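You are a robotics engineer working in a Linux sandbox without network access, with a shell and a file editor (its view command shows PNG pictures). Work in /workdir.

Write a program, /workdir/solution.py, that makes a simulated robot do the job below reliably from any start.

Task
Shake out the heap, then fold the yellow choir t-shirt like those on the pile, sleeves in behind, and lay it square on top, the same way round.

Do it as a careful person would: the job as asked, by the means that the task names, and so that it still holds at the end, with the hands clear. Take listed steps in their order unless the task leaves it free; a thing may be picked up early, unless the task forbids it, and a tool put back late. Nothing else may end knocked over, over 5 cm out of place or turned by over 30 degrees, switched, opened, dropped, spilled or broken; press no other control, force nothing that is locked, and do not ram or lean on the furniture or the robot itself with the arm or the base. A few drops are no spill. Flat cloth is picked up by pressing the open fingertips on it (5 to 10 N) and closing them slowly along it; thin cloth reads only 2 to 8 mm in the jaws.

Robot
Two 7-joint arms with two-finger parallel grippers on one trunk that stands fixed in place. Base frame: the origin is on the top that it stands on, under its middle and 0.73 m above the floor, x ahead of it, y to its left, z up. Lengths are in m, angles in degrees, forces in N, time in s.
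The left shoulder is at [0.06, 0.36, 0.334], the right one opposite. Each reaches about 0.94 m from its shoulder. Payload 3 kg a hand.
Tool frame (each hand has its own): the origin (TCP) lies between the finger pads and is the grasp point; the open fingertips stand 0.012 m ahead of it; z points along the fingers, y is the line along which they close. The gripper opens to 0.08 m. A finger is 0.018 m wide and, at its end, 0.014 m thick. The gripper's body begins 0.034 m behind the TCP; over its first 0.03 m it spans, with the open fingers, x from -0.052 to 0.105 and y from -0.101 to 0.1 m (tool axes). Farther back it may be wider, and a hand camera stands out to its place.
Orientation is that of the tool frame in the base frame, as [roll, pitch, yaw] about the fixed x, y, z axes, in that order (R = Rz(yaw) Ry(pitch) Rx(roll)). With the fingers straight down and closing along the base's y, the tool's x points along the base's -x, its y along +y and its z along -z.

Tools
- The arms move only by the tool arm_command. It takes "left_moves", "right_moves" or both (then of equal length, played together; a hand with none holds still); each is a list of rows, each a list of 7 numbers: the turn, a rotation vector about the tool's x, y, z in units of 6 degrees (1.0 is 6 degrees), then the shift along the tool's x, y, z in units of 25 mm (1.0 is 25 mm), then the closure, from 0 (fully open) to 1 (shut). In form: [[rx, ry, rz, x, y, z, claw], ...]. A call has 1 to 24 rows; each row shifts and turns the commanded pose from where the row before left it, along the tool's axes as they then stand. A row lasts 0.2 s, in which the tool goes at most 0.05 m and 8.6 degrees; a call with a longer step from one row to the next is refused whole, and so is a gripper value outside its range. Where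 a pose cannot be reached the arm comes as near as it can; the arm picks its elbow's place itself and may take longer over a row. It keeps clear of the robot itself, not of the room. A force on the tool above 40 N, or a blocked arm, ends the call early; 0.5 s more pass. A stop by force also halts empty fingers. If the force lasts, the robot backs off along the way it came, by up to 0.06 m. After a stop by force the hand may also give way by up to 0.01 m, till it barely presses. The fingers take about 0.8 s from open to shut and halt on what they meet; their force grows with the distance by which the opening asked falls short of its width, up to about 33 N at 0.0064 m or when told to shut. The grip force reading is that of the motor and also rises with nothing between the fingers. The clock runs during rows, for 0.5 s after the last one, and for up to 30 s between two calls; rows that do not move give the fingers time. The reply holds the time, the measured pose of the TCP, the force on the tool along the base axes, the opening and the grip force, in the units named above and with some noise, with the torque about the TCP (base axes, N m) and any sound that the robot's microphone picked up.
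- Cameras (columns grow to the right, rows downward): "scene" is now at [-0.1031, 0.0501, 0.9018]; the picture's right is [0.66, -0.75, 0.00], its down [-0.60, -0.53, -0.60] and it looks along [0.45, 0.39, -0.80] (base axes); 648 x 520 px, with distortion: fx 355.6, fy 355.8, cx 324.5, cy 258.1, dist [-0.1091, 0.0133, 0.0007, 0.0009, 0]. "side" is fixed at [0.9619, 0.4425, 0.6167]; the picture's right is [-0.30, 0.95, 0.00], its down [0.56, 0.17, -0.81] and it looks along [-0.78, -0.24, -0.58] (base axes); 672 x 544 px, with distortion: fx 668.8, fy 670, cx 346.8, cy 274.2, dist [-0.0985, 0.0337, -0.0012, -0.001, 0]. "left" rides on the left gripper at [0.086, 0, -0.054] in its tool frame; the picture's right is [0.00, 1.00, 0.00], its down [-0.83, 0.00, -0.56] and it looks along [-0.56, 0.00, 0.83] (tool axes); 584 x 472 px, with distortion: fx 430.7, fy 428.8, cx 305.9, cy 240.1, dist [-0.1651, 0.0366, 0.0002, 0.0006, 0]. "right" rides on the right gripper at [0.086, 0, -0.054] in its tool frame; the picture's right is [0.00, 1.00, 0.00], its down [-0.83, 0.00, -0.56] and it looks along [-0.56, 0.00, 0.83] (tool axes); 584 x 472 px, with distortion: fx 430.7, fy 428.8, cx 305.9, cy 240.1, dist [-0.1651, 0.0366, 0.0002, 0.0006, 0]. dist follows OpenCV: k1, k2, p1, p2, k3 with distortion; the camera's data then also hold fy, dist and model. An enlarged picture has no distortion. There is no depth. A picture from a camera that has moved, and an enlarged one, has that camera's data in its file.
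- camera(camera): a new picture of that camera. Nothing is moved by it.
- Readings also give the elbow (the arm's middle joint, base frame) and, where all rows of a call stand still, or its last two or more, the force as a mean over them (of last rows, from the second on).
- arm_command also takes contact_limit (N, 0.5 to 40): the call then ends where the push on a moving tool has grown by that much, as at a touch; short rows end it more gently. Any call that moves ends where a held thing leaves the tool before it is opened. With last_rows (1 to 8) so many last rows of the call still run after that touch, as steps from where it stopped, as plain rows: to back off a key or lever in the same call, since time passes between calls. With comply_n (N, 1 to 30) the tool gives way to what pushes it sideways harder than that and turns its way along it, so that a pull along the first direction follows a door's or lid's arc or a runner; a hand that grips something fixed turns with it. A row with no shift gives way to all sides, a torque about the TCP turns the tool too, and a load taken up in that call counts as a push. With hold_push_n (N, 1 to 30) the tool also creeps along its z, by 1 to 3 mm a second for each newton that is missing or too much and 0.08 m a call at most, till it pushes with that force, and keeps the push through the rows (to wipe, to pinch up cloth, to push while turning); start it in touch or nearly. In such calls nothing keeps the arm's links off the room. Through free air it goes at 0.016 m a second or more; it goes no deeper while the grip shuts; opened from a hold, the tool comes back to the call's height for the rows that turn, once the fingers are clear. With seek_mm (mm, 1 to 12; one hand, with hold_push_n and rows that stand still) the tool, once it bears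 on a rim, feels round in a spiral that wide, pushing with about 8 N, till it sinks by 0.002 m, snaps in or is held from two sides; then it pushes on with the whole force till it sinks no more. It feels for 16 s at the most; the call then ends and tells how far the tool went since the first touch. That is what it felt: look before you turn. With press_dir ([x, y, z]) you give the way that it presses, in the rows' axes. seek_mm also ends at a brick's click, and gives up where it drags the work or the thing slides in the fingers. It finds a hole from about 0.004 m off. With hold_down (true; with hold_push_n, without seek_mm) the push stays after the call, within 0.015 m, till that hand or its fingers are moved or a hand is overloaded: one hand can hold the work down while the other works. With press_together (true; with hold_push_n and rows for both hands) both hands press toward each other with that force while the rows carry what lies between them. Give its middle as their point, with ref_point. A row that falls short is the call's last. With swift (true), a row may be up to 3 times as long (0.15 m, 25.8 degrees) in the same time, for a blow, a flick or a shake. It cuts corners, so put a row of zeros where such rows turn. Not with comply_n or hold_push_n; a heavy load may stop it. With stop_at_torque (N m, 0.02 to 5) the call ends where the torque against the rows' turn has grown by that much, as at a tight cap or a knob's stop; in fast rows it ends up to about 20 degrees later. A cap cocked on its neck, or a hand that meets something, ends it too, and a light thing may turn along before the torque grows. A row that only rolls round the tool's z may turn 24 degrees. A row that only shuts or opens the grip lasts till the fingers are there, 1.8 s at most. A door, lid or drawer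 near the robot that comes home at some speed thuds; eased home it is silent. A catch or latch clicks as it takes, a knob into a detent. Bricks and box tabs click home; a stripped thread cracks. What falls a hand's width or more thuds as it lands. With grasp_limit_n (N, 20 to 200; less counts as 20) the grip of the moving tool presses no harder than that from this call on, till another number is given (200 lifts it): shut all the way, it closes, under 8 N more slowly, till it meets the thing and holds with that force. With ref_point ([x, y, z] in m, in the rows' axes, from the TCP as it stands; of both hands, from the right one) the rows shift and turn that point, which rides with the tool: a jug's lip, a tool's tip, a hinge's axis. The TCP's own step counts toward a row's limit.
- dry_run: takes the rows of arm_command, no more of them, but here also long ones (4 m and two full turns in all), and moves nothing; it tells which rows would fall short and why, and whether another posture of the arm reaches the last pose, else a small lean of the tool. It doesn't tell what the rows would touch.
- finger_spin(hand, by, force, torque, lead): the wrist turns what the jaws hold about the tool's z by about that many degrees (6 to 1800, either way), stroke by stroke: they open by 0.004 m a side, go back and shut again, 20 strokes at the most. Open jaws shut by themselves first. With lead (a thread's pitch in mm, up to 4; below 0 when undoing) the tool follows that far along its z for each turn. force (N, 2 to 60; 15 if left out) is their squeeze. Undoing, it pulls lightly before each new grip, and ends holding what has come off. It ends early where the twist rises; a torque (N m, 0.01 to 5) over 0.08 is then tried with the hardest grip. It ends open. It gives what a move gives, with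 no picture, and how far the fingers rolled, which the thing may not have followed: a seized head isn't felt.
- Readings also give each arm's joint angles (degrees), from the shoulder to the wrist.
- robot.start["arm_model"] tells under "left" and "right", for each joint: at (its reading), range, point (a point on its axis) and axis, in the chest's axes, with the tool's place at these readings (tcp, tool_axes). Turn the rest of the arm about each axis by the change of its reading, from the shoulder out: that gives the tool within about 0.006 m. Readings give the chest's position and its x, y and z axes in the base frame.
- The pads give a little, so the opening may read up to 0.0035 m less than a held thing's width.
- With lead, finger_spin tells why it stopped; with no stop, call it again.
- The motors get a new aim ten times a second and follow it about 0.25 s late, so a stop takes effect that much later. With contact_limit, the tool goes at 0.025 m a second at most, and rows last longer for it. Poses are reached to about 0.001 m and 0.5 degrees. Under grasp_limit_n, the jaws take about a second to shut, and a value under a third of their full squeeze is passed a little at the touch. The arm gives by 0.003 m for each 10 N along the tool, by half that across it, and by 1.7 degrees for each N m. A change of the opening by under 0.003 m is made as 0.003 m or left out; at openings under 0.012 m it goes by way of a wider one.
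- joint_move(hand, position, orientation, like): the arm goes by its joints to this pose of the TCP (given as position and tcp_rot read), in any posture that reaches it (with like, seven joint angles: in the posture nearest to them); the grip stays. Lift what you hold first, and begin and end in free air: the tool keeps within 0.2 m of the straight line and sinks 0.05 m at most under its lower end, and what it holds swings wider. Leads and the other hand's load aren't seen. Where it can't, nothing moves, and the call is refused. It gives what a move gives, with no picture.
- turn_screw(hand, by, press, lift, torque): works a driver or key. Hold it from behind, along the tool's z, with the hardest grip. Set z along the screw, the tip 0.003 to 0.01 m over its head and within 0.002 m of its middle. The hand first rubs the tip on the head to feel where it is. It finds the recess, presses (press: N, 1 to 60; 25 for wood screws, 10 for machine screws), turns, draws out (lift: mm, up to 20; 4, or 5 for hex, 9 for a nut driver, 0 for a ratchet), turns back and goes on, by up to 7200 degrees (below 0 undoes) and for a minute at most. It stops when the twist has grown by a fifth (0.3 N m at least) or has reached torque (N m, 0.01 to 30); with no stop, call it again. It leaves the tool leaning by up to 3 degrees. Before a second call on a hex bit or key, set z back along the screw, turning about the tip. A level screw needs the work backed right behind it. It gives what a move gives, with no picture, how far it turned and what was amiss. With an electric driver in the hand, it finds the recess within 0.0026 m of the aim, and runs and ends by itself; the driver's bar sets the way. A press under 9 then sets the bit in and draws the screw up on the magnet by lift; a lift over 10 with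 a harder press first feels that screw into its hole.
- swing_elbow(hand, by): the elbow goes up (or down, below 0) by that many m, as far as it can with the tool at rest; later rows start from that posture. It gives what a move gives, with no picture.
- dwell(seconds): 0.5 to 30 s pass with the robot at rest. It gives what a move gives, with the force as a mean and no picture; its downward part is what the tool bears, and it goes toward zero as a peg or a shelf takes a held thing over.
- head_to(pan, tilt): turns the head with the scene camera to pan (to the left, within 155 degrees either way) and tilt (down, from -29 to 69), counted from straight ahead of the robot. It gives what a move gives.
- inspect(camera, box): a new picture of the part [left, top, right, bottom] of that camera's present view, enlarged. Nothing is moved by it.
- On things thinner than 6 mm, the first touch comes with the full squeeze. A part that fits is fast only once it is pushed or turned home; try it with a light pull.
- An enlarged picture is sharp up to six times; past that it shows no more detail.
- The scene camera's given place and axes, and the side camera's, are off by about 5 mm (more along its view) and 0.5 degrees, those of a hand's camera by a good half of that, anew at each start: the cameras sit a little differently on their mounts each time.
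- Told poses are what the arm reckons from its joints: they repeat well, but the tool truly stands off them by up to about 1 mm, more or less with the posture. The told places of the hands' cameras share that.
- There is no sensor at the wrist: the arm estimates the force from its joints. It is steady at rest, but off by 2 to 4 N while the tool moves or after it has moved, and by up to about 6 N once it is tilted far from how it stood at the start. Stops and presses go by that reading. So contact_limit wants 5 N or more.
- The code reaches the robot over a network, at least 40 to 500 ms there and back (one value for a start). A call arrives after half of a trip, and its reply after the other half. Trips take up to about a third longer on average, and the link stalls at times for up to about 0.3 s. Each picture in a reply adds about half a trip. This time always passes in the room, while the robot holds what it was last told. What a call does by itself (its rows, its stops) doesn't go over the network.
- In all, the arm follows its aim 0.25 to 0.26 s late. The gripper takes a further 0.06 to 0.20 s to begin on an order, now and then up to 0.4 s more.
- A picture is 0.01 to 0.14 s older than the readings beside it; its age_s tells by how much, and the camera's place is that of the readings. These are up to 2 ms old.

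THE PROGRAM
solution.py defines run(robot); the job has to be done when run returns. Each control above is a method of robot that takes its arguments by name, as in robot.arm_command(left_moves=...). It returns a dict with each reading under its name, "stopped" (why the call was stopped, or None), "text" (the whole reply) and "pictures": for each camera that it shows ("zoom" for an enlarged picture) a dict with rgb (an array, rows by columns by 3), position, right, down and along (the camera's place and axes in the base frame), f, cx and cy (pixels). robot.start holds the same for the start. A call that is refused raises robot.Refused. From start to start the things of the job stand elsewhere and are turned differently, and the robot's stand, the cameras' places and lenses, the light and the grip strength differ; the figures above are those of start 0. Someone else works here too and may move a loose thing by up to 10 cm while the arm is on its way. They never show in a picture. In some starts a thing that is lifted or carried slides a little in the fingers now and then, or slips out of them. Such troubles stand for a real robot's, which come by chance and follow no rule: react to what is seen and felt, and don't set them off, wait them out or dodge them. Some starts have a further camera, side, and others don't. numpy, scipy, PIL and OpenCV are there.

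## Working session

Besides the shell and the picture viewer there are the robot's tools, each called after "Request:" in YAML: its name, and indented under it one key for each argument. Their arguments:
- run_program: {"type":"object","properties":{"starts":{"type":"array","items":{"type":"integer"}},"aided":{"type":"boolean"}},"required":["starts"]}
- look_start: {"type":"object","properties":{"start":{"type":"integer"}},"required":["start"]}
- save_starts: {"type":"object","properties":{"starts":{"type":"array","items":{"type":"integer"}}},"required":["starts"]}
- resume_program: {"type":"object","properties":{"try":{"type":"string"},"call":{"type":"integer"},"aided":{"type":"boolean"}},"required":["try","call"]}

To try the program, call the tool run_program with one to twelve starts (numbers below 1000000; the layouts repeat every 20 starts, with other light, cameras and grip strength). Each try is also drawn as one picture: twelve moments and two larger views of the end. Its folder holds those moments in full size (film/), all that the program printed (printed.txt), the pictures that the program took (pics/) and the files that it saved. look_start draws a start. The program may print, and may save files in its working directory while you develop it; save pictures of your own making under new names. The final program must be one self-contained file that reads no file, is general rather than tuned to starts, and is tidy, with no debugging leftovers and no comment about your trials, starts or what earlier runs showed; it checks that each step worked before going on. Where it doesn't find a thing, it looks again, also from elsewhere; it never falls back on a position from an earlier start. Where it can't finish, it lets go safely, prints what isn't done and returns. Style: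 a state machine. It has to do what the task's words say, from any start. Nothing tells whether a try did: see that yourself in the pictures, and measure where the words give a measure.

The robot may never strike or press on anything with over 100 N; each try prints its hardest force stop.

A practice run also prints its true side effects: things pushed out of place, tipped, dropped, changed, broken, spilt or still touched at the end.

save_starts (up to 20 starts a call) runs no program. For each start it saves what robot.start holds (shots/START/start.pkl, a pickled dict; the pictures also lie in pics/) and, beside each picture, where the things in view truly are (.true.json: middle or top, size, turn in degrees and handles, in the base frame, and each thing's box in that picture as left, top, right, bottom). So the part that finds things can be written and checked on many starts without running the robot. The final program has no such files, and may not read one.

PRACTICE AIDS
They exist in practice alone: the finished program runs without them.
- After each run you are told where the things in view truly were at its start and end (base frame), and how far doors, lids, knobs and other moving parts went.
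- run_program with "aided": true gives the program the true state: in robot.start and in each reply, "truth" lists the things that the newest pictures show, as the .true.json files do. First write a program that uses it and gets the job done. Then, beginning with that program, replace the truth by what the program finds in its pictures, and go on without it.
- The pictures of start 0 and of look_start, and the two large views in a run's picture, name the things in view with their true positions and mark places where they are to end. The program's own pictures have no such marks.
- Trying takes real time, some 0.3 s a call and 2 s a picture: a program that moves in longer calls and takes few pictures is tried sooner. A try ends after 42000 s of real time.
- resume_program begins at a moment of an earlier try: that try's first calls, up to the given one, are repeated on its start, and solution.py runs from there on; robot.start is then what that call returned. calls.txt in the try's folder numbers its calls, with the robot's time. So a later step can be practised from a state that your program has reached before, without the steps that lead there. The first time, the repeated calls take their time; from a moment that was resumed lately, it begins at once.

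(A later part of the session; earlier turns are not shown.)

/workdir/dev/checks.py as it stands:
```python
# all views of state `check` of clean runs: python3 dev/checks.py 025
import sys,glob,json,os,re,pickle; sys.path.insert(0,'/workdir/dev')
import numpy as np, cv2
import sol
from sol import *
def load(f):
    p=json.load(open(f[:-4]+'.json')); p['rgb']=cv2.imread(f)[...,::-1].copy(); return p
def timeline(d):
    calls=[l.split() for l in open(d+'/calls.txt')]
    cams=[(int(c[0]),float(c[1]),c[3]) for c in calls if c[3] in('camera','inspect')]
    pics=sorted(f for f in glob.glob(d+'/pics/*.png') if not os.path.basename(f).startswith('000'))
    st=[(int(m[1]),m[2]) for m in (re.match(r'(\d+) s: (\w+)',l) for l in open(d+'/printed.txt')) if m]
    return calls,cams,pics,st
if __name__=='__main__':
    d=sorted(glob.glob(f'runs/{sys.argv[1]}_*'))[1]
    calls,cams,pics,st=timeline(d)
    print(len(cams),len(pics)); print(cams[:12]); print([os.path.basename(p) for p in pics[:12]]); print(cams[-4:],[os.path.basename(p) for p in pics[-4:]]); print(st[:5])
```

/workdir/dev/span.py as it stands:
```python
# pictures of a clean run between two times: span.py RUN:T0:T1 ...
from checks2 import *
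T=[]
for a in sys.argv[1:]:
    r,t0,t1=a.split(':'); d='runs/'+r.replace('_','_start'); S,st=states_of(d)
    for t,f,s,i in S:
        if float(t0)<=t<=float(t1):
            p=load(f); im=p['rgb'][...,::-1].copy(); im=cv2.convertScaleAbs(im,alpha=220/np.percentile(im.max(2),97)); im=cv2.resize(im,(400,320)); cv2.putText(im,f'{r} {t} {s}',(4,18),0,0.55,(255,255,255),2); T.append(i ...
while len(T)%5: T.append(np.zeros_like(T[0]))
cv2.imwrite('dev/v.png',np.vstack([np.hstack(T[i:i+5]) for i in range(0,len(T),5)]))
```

Request:
run_program:
  starts: [91,92,93,94,102,107]

```text
start 91: the program ran to its end; ended at 210 s after 105 calls; force stops 1, the hardest at 57 N; side effects: none; picture: runs/028_start91/film.png
truly, at the start (base frame, m): yellow choir t-shirt middle [0.422, 0.481, 0.03], its own corners (two of the hem, then the upper outer ends) [[0.432, 0.513, 0.002], [0.444, 0.454, 0.002], [0.433, 0.37, 0.001], [0.372, 0.517, 0.001]], the middle of its top edge [0.415, 0.463, 0.052], 20% lying open; folded choir t-shirt middle [0.342, 0.219, 0.037], turned 96.0 degrees; folded choir t-shirt middle [0.338, 0.214, 0.016], turned 95.0 degrees; shirt board middle [0.342, 0.218, 0.003], turned 95.0 degrees
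truly, at the end (base frame, m): yellow choir t-shirt middle [0.357, 0.22, 0.06], its own corners (two of the hem, then the upper outer ends) [[0.285, 0.189, 0.05], [0.295, 0.234, 0.054], [0.329, 0.171, 0.049], [0.313, 0.248, 0.061]], the middle of its top edge [0.244, 0.219, 0.049], 27% lying open; folded choir t-shirt middle [0.342, 0.219, 0.037], turned 96.0 degrees; folded choir t-shirt middle [0.338, 0.214, 0.016], turned 95.0 degrees; shirt board middle [0.342, 0.218, 0.003], turned 95.0 degrees
0 s: survey
0 s: take_heap
16 s: hang
27 s: take_end
40 s: hang
50 s: take_second_corner
58 s: spread
73 s: choose_holds
75 s: assess
78 s: take_shoulders
96 s: lay_by_shoulders
115 s: assess
124 s: halve
154 s: take_fold
175 s: stack
192 s: pat
204 s: check
Done: the shirt lies folded on the pile.

start 92: the program ran to its end; ended at 249 s after 147 calls; force stops 0; side effects: none; picture: runs/028_start92/film.png
truly, at the start (base frame, m): yellow choir t-shirt middle [0.42, 0.464, 0.033], its own corners (two of the hem, then the upper outer ends) [[0.485, 0.467, 0.002], [0.43, 0.469, 0.001], [0.392, 0.562, 0.001], [0.477, 0.386, 0.006]], the middle of its top edge [0.338, 0.47, 0.002], 20% lying open; folded choir t-shirt middle [0.325, 0.22, 0.037], turned 75.0 degrees; folded choir t-shirt middle [0.324, 0.222, 0.016], turned 74.0 degrees; shirt board middle [0.325, 0.218, 0.003], turned 75.0 degrees
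truly, at the end (base frame, m): yellow choir t-shirt middle [0.331, 0.218, 0.061], its own corners (two of the hem, then the upper outer ends) [[0.245, 0.245, 0.059], [0.255, 0.297, 0.049], [0.278, 0.204, 0.049], [0.326, 0.237, 0.059]], the middle of its top edge [0.219, 0.232, 0.055], 27% lying open; folded choir t-shirt middle [0.325, 0.22, 0.037], turned 75.0 degrees; folded choir t-shirt middle [0.324, 0.222, 0.016], turned 74.0 degrees; shirt board middle [0.325, 0.218, 0.003], turned 75.0 degrees
truly, parts that move: workbench lamp switch turns from -7 (shut) to 7 (open) degrees: 7 at the start, 7 to 7 on the way, 7 at the end
0 s: survey
0 s: take_heap
14 s: hang
25 s: take_end
35 s: hang
43 s: take_second_corner
51 s: spread
64 s: choose_holds
65 s: assess
68 s: take_shoulders
78 s: lay_by_shoulders
94 s: assess
102 s: take_shoulders
102 s: take_hem
109 s: hang
118 s: take_second_corner
124 s: spread
137 s: choose_holds
138 s: assess
141 s: take_shoulders
154 s: lay_by_shoulders
172 s: assess
181 s: halve
202 s: take_fold
219 s: stack
234 s: pat
245 s: check
Done: the shirt lies folded on the pile.

start 93: the program ran to its end; ended at 348 s after 158 calls; force stops 0; side effects: none; picture: runs/028_start93/film.png
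truly, at the start (base frame, m): yellow choir t-shirt middle [0.428, 0.459, 0.03], its own corners (two of the hem, then the upper outer ends) [[0.417, 0.428, 0.002], [0.406, 0.486, 0.002], [0.417, 0.571, 0.001], [0.477, 0.424, 0.001]], the middle of its top edge [0.434, 0.477, 0.051], 19% lying open; folded choir t-shirt middle [0.319, 0.182, 0.037], turned 68.0 degrees; folded choir t-shirt middle [0.319, 0.178, 0.016], turned 67.0 degrees; shirt board middle [0.319, 0.18, 0.003], turned 67.0 degrees
truly, at the end (base frame, m): yellow choir t-shirt middle [0.327, 0.174, 0.06], its own corners (two of the hem, then the upper outer ends) [[0.243, 0.208, 0.058], [0.257, 0.25, 0.052], [0.267, 0.148, 0.049], [0.328, 0.218, 0.059]], the middle of its top edge [0.229, 0.221, 0.055], 27% lying open; folded choir t-shirt middle [0.319, 0.182, 0.037], turned 68.0 degrees; folded choir t-shirt middle [0.319, 0.178, 0.016], turned 67.0 degrees; shirt board middle [0.319, 0.18, 0.003], turned 67.0 degrees
0 s: survey
0 s: take_heap
19 s: hang
31 s: take_end
44 s: hang
56 s: take_second_corner
64 s: spread
79 s: choose_holds
88 s: lay_by_side
102 s: assess
108 s: take_hem
121 s: hang
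133 s: take_second_corner
142 s: spread
159 s: choose_holds
162 s: assess
166 s: take_hem
176 s: hang
187 s: take_second_corner
195 s: spread
211 s: choose_holds
214 s: assess
217 s: take_shoulders
233 s: lay_by_shoulders
252 s: assess
263 s: halve
288 s: take_fold
310 s: stack
328 s: pat
342 s: check
Done: the shirt lies folded on the pile.

start 94: the program ran to its end; ended at 283 s after 140 calls; force stops 0; side effects: none; picture: runs/028_start94/film.png
truly, at the start (base frame, m): yellow choir t-shirt middle [0.43, 0.476, 0.033], its own corners (two of the hem, then the upper outer ends) [[0.364, 0.473, 0.002], [0.42, 0.471, 0.001], [0.458, 0.378, 0.001], [0.372, 0.554, 0.006]], the middle of its top edge [0.512, 0.47, 0.002], 20% lying open; folded choir t-shirt middle [0.34, 0.219, 0.037], turned 80.0 degrees; folded choir t-shirt middle [0.339, 0.224, 0.016], turned 79.0 degrees; shirt board middle [0.34, 0.217, 0.003], turned 80.0 degrees
truly, at the end (base frame, m): yellow choir t-shirt middle [0.342, 0.209, 0.058], its own corners (two of the hem, then the upper outer ends) [[0.245, 0.195, 0.058], [0.249, 0.292, 0.049], [0.284, 0.21, 0.049], [0.333, 0.241, 0.055]], the middle of its top edge [0.234, 0.208, 0.06], 29% lying open; folded choir t-shirt middle [0.34, 0.219, 0.037], turned 80.0 degrees; folded choir t-shirt middle [0.339, 0.224, 0.016], turned 79.0 degrees; shirt board middle [0.34, 0.217, 0.003], turned 80.0 degrees
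0 s: survey
0 s: take_heap
16 s: hang
28 s: take_end
44 s: hang
55 s: take_second_corner
63 s: spread
80 s: choose_holds
82 s: assess
84 s: take_shoulders
84 s: take_hem
96 s: hang
106 s: take_second_corner
114 s: spread
129 s: choose_holds
138 s: lay_by_side
152 s: assess
158 s: take_shoulders
174 s: lay_by_shoulders
193 s: assess
202 s: halve
225 s: take_fold
252 s: stack
266 s: pat
278 s: check
Done: the shirt lies folded on the pile.

start 102: the program ran to its end; ended at 258 s after 123 calls; force stops 0; side effects: none; picture: runs/028_start102/film.png
truly, at the start (base frame, m): yellow choir t-shirt middle [0.428, 0.459, 0.03], its own corners (two of the hem, then the upper outer ends) [[0.417, 0.428, 0.002], [0.406, 0.486, 0.002], [0.417, 0.571, 0.001], [0.477, 0.424, 0.001]], the middle of its top edge [0.434, 0.477, 0.052], 19% lying open; folded choir t-shirt middle [0.319, 0.236, 0.037], turned 85.0 degrees; folded choir t-shirt middle [0.318, 0.24, 0.016], turned 84.0 degrees; shirt board middle [0.32, 0.235, 0.003], turned 84.0 degrees
truly, at the end (base frame, m): yellow choir t-shirt middle [0.334, 0.233, 0.06], its own corners (two of the hem, then the upper outer ends) [[0.247, 0.205, 0.052], [0.258, 0.281, 0.055], [0.285, 0.206, 0.049], [0.316, 0.277, 0.057]], the middle of its top edge [0.22, 0.236, 0.049], 28% lying open; folded choir t-shirt middle [0.319, 0.236, 0.037], turned 85.0 degrees; folded choir t-shirt middle [0.318, 0.239, 0.016], turned 84.0 degrees; shirt board middle [0.32, 0.235, 0.003], turned 84.0 degrees
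0 s: survey
0 s: take_heap
18 s: hang
30 s: take_end
45 s: hang
55 s: take_second_corner
64 s: spread
79 s: choose_holds
88 s: lay_by_side
100 s: assess
106 s: take_shoulders
125 s: lay_by_shoulders
143 s: assess
153 s: take_side
165 s: lay_by_side
177 s: assess
183 s: halve
204 s: take_fold
224 s: stack
240 s: pat
253 s: check
Done: the shirt lies folded on the pile.

start 107: the program ran to its end; ended at 905 s after 547 calls; force stops 0; side effects: none; picture: runs/028_start107/film.png
truly, at the start (base frame, m): yellow choir t-shirt middle [0.428, 0.459, 0.03], its own corners (two of the hem, then the upper outer ends) [[0.417, 0.428, 0.002], [0.406, 0.486, 0.002], [0.417, 0.571, 0.001], [0.477, 0.424, 0.001]], the middle of its top edge [0.434, 0.477, 0.051], 19% lying open; folded choir t-shirt middle [0.328, 0.175, 0.037], turned 108.0 degrees; folded choir t-shirt middle [0.327, 0.171, 0.016], turned 107.0 degrees; shirt board middle [0.329, 0.173, 0.003], turned 108.0 degrees
truly, at the end (base frame, m): yellow choir t-shirt middle [0.338, 0.18, 0.06], its own corners (two of the hem, then the upper outer ends) [[0.242, 0.135, 0.053], [0.235, 0.188, 0.049], [0.381, 0.147, 0.049], [0.268, 0.185, 0.055]], the middle of its top edge [0.228, 0.175, 0.063], 28% lying open; folded choir t-shirt middle [0.328, 0.174, 0.037], turned 108.0 degrees; folded choir t-shirt middle [0.327, 0.171, 0.016], turned 107.0 degrees; shirt board middle [0.329, 0.173, 0.003], turned 108.0 degrees
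0 s: survey
0 s: take_heap
16 s: hang
26 s: take_end
38 s: hang
47 s: take_second_corner
53 s: spread
67 s: choose_holds
68 s: assess
70 s: take_hem
81 s: hang
90 s: take_second_corner
98 s: spread
112 s: choose_holds
114 s: assess
116 s: take_hem
128 s: hang
137 s: take_second_corner
144 s: spread
157 s: choose_holds
159 s: assess
161 s: take_hem
171 s: hang
180 s: take_second_corner
187 s: spread
202 s: choose_holds
204 s: assess
206 s: take_heap
206 s: take_end
217 s: hang
227 s: take_second_corner
233 s: spread
246 s: choose_holds
247 s: assess
250 s: take_hem
259 s: hang
268 s: take_second_corner
274 s: spread
288 s: choose_holds
290 s: assess
292 s: take_hem
302 s: hang
312 s: take_second_corner
318 s: spread
333 s: choose_holds
334 s: assess
337 s: take_hem
347 s: hang
356 s: take_second_corner
364 s: spread
378 s: choose_holds
379 s: assess
382 s: take_hem
391 s: hang
400 s: take_second_corner
408 s: spread
422 s: choose_holds
423 s: assess
426 s: take_hem
435 s: hang
445 s: take_second_corner
452 s: spread
465 s: choose_holds
472 s: lay_by_side
484 s: assess
489 s: take_hem
497 s: hang
507 s: take_second_corner
514 s: spread
528 s: choose_holds
529 s: assess
531 s: take_shoulders
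545 s: lay_by_shoulders
564 s: assess
572 s: take_shoulders
572 s: take_hem
581 s: hang
590 s: take_second_corner
597 s: spread
611 s: choose_holds
613 s: assess
615 s: take_hem
625 s: hang
634 s: take_second_corner
640 s: spread
654 s: choose_holds
656 s: assess
659 s: take_shoulders
659 s: take_hem
668 s: hang
680 s: take_second_corner
686 s: spread
700 s: choose_holds
701 s: assess
704 s: take_hem
714 s: hang
723 s: take_second_corner
730 s: spread
745 s: choose_holds
746 s: assess
748 s: take_hem
756 s: hang
764 s: take_second_corner
772 s: spread
785 s: choose_holds
786 s: assess
789 s: take_shoulders
805 s: lay_by_shoulders
823 s: assess
831 s: halve
857 s: take_fold
875 s: stack
890 s: pat
901 s: check
Done: the shirt lies folded on the pile.
```

```bash
cd /workdir && sed -i 's/^TRUE={/TRUE={91:(.342,.219,6),92:(.325,.22,-15),93:(.319,.182,-22),94:(.34,.219,-10),102:(.319,.236,-5),107:(.328,.174,18),/' dev/checks2.py && python3 dev/checks2.py 028 | cut -c1-150; python3 - <<'E'
import cv2,numpy as np,glob
a=cv2.imread('/workdir/dev/v.png'); T=[]
for n in (91,92,93,94,102,107):
    im=cv2.imread(f'/workdir/runs/028_start{n}/film.png')[600:,640:]; im=cv2.convertScaleAbs(cv2.resize(im,(533,333)),alpha=1.3); cv2.putText(im,str(n),(4,18),0,0.6,(255,255,255),2); T.append(im)
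b=np.vstack([np.hstack(T[:3]),np.hstack(T[3:])]); b=np.pad(b,((0,0),(0,1),(0,0)))
cv2.imwrite('/workdir/dev/v.png',np.vstack([a,b]))
E
for d in runs/028_*; do echo $d $(stat -c %y $d/film.png | cut -c12-19); done
```

```text
102 255.2 OK  out cm2 0.0 notes [-9. 31.] over u-,u+,v-,v+ [ 2.  8.  1. 10.] pile err [ 2. -8.] -4.5
107 903.0 OK  out cm2 0.0 notes [-5. 44.] over u-,u+,v-,v+ [ 3. 10.  4.  8.] pile err [-0. -1.] 20.0
91 207.6 OK  out cm2 0.0 notes [-1. 33.] over u-,u+,v-,v+ [-1.  2. -7. 12.] pile err [-2.  0.] 7.0
92 246.9 OK  out cm2 0.0 notes [-11.  30.] over u-,u+,v-,v+ [ 4.  3.  6. -1.] pile err [-3.  1.] -14.0
93 344.8 OK  out cm2 0.0 notes [-6. 34.] over u-,u+,v-,v+ [ 5.  4.  4. 11.] pile err [ 3. -0.] -21.0
94 281.0 OK  out cm2 0.6 notes [-19.  26.] over u-,u+,v-,v+ [20.  4.  4. -5.] pile err [-0. -2.] -9.5
runs/028_start102 00:00:00
runs/028_start107 00:00:00
runs/028_start91 00:00:00
runs/028_start92 00:00:00
runs/028_start93 00:00:00
runs/028_start94 00:00:00
```

View /workdir/dev/v.png

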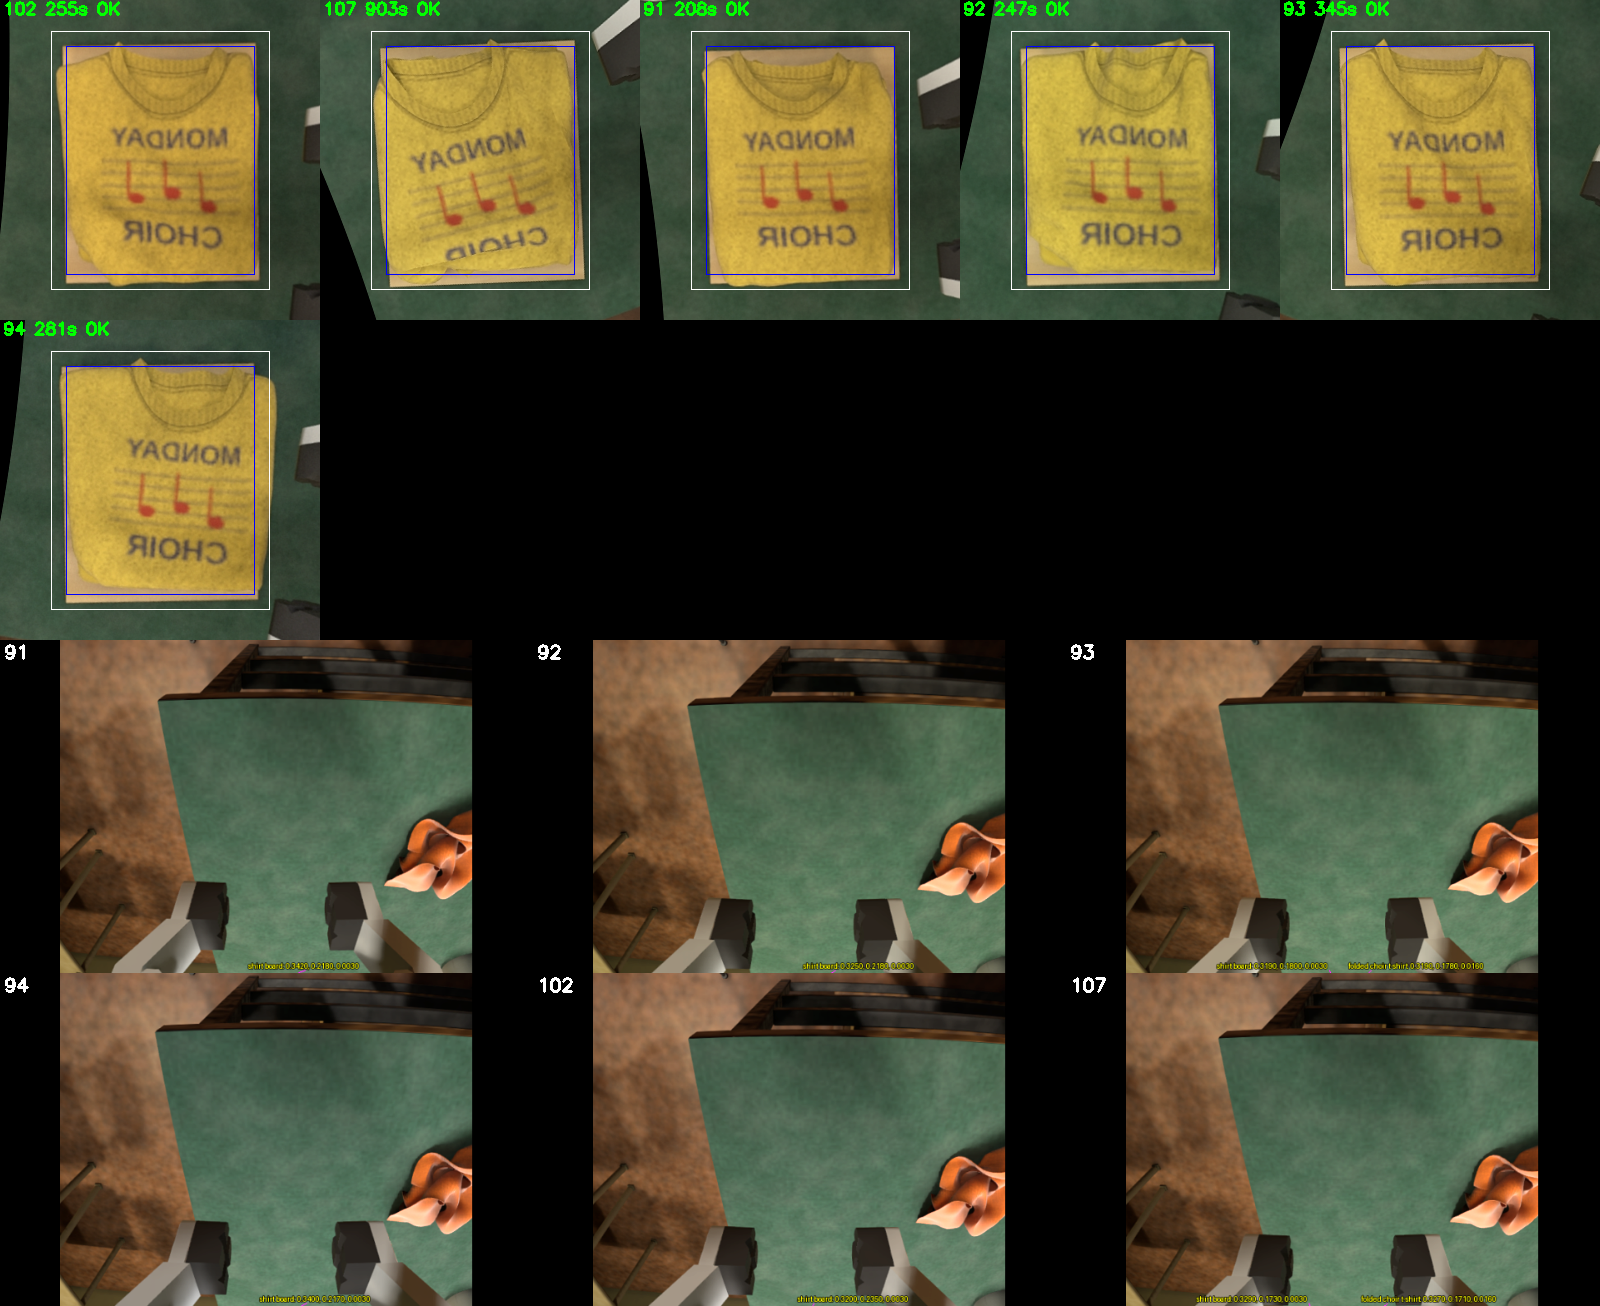

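```bash
cd /workdir && python3 dev/span.py 028_107:830:904 028_94:201:282 028_92:180:248 && awk '$2>830' runs/028_start107/calls.txt | tr '\n' ';' | sed 's/ s arm_command/a/g'; echo; awk '$2>200' runs/028_start94/calls.txt | tr '\n' ';' | sed 's/ s arm_command/a/g'
```

```text
506 831.1 s joint_move;507 831.2 s inspect;508 834.1a;509 835.7 s joint_move;510 835.9 s camera;511 836.1 s camera;512 838.3a;513 839.7a;514 841.0a;515 841.9a;516 843.9a;517 845.4a;518 846.7a;519 849.5a;520 855.7a;521 856.7a;522 858.5a;523 860.5 s joint_move;524 862.8 s joint_move;525 862.9 s inspect;526 865.2 s joint_move;527 865.3 s camera;528 867.9a;529 869.1 s joint_move;530 869.2 s camera;531 869.5 s camera;532 871.7a;533 874.8a;534 877.2a;535 880.0a;536 884.4a;537 887.8a;538 889.3a;539 890.3a;540 892.7 s joint_move;541 895.5 s joint_move;542 896.7a;543 899.9a;544 900.9a;545 902.9 s joint_move;546 903.0 s camera;547 905.1 s joint_move;
98 201.8 s joint_move;99 202.2 s inspect;100 204.9a;101 207.1 s joint_move;102 207.6 s camera;103 208.3 s camera;104 210.8a;105 211.9a;106 213.0a;107 214.1a;108 216.9a;109 222.7a;110 223.8a;111 225.2a;112 226.5a;113 228.7 s joint_move;114 231.8 s joint_move;115 232.2 s inspect;116 234.5 s joint_move;117 234.9 s camera;118 237.3a;119 238.7 s joint_move;120 239.1 s camera;121 239.7 s camera;122 241.7a;123 244.9a;124 246.8a;125 248.3a;126 251.8a;127 254.3a;128 256.6a;129 260.6a;130 263.6a;131 264.9a;132 266.3a;133 269.6 s joint_move;134 272.1 s joint_move;135 273.6a;136 277.0a;137 278.3a;138 280.4 s joint_move;139 281.0 s camera;140 283.3 s joint_move;
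```

View /workdir/dev/v.png

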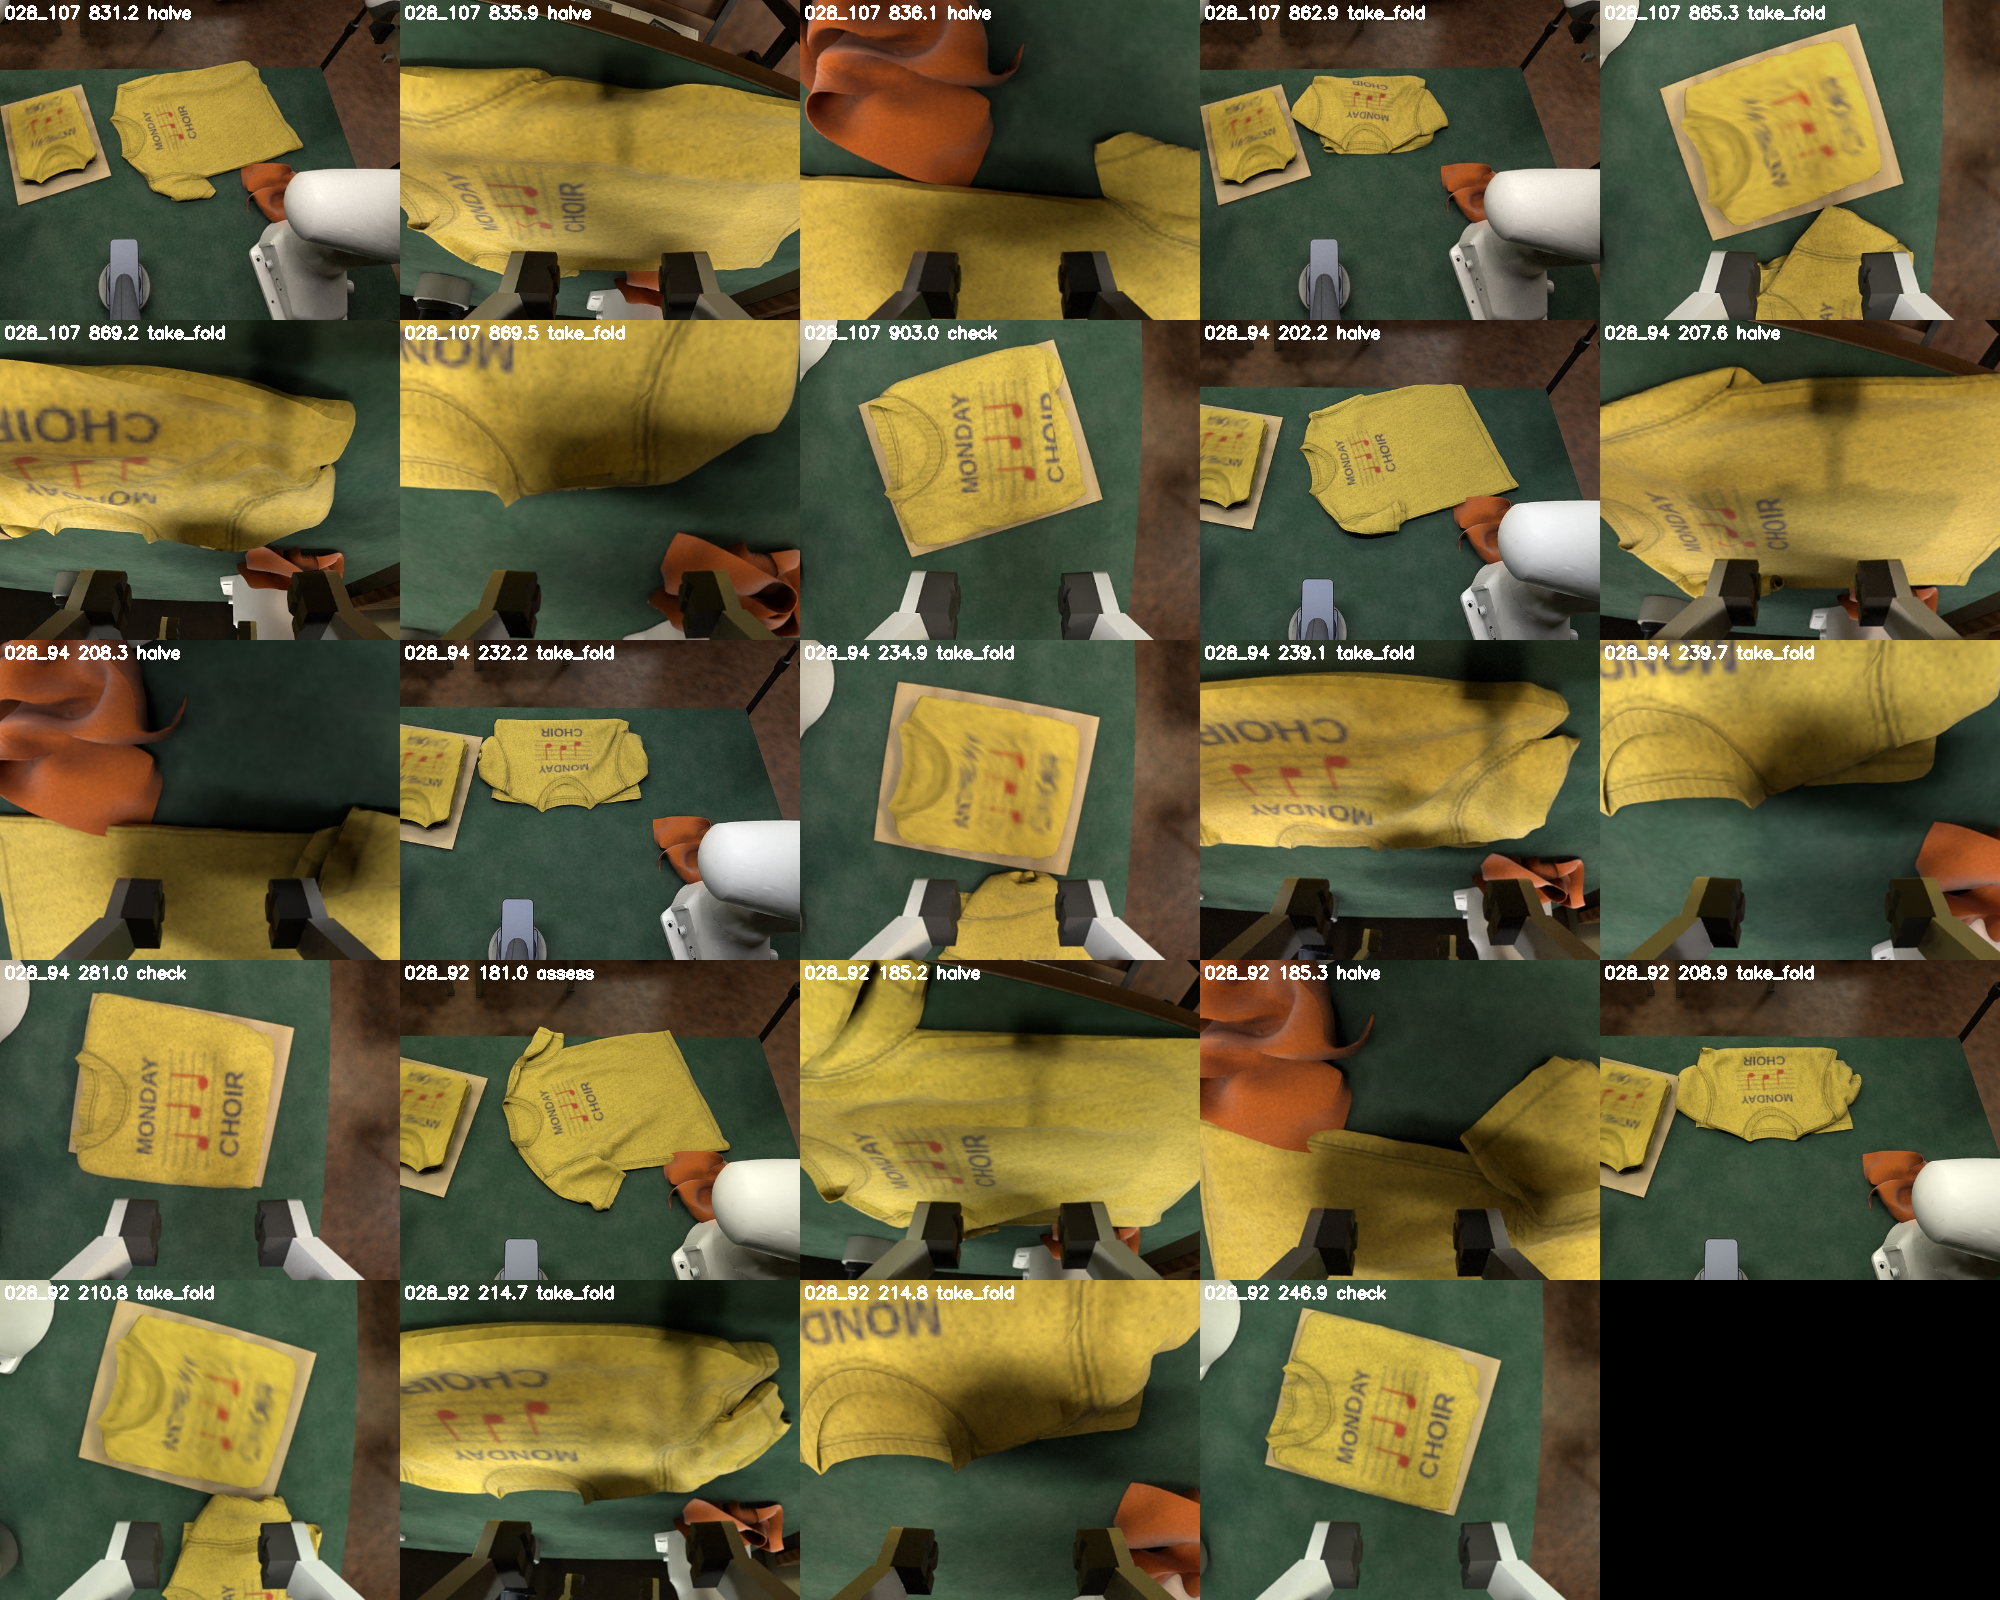

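```bash
cd /workdir; cmp dev/sol.py solution.py && echo same; wc -l solution.py; ls; ls dev | head -100
```

```text
same
1261 solution.py
dev
pics
runs
shots
solution.py
start0
afeas.py
after.py
alphas.py
amap.py
build.sh
checks.py
checks2.py
chk_assess.py
chk_half.py
cloth.py
clr.py
collide.py
draw.py
e1.py
e2.py
e3.py
e4.py
e5.py
e6.py
e7.py
elb.py
extra.py
feel.py
free.py
halves.py
heaps
hems.py
hemstat.py
hq.py
ink.py
jit.py
judge.py
kbot.py
keval.py
keval2.py
kin.py
kintest.py
lays.py
lg.py
lg.sh
lib0.py
lib1.py
m_scene0.png
m_scene1.png
m_side0.png
m_side1.png
matplotlib_free.py
mock.py
mock0.py
mrun.py
offs.py
pclear.py
pilemove.py
pileview.py
rec.py
render.py
replay.py
res.py
sheet.py
shifts.py
snag.py
snaps.py
sol.py
sol_017.py
sol_018.py
sol_019.py
sol_020.py
sol_020pre.py
sol_022.py
sol_025.py
sol_026.py
sol_028.py
sopt.py
span.py
spk.py
spr.py
st.py
stiff.py
survey2.py
tips.py
tips2.py
tops.py
tops2.py
tops3.py
trace.py
tw.py
v.png
v2.png
va.png
vb.png
vc.png
vis.py
why.py
why2.py
why3.py
why4.py
why5.py
wrap.py
zoom.py
```

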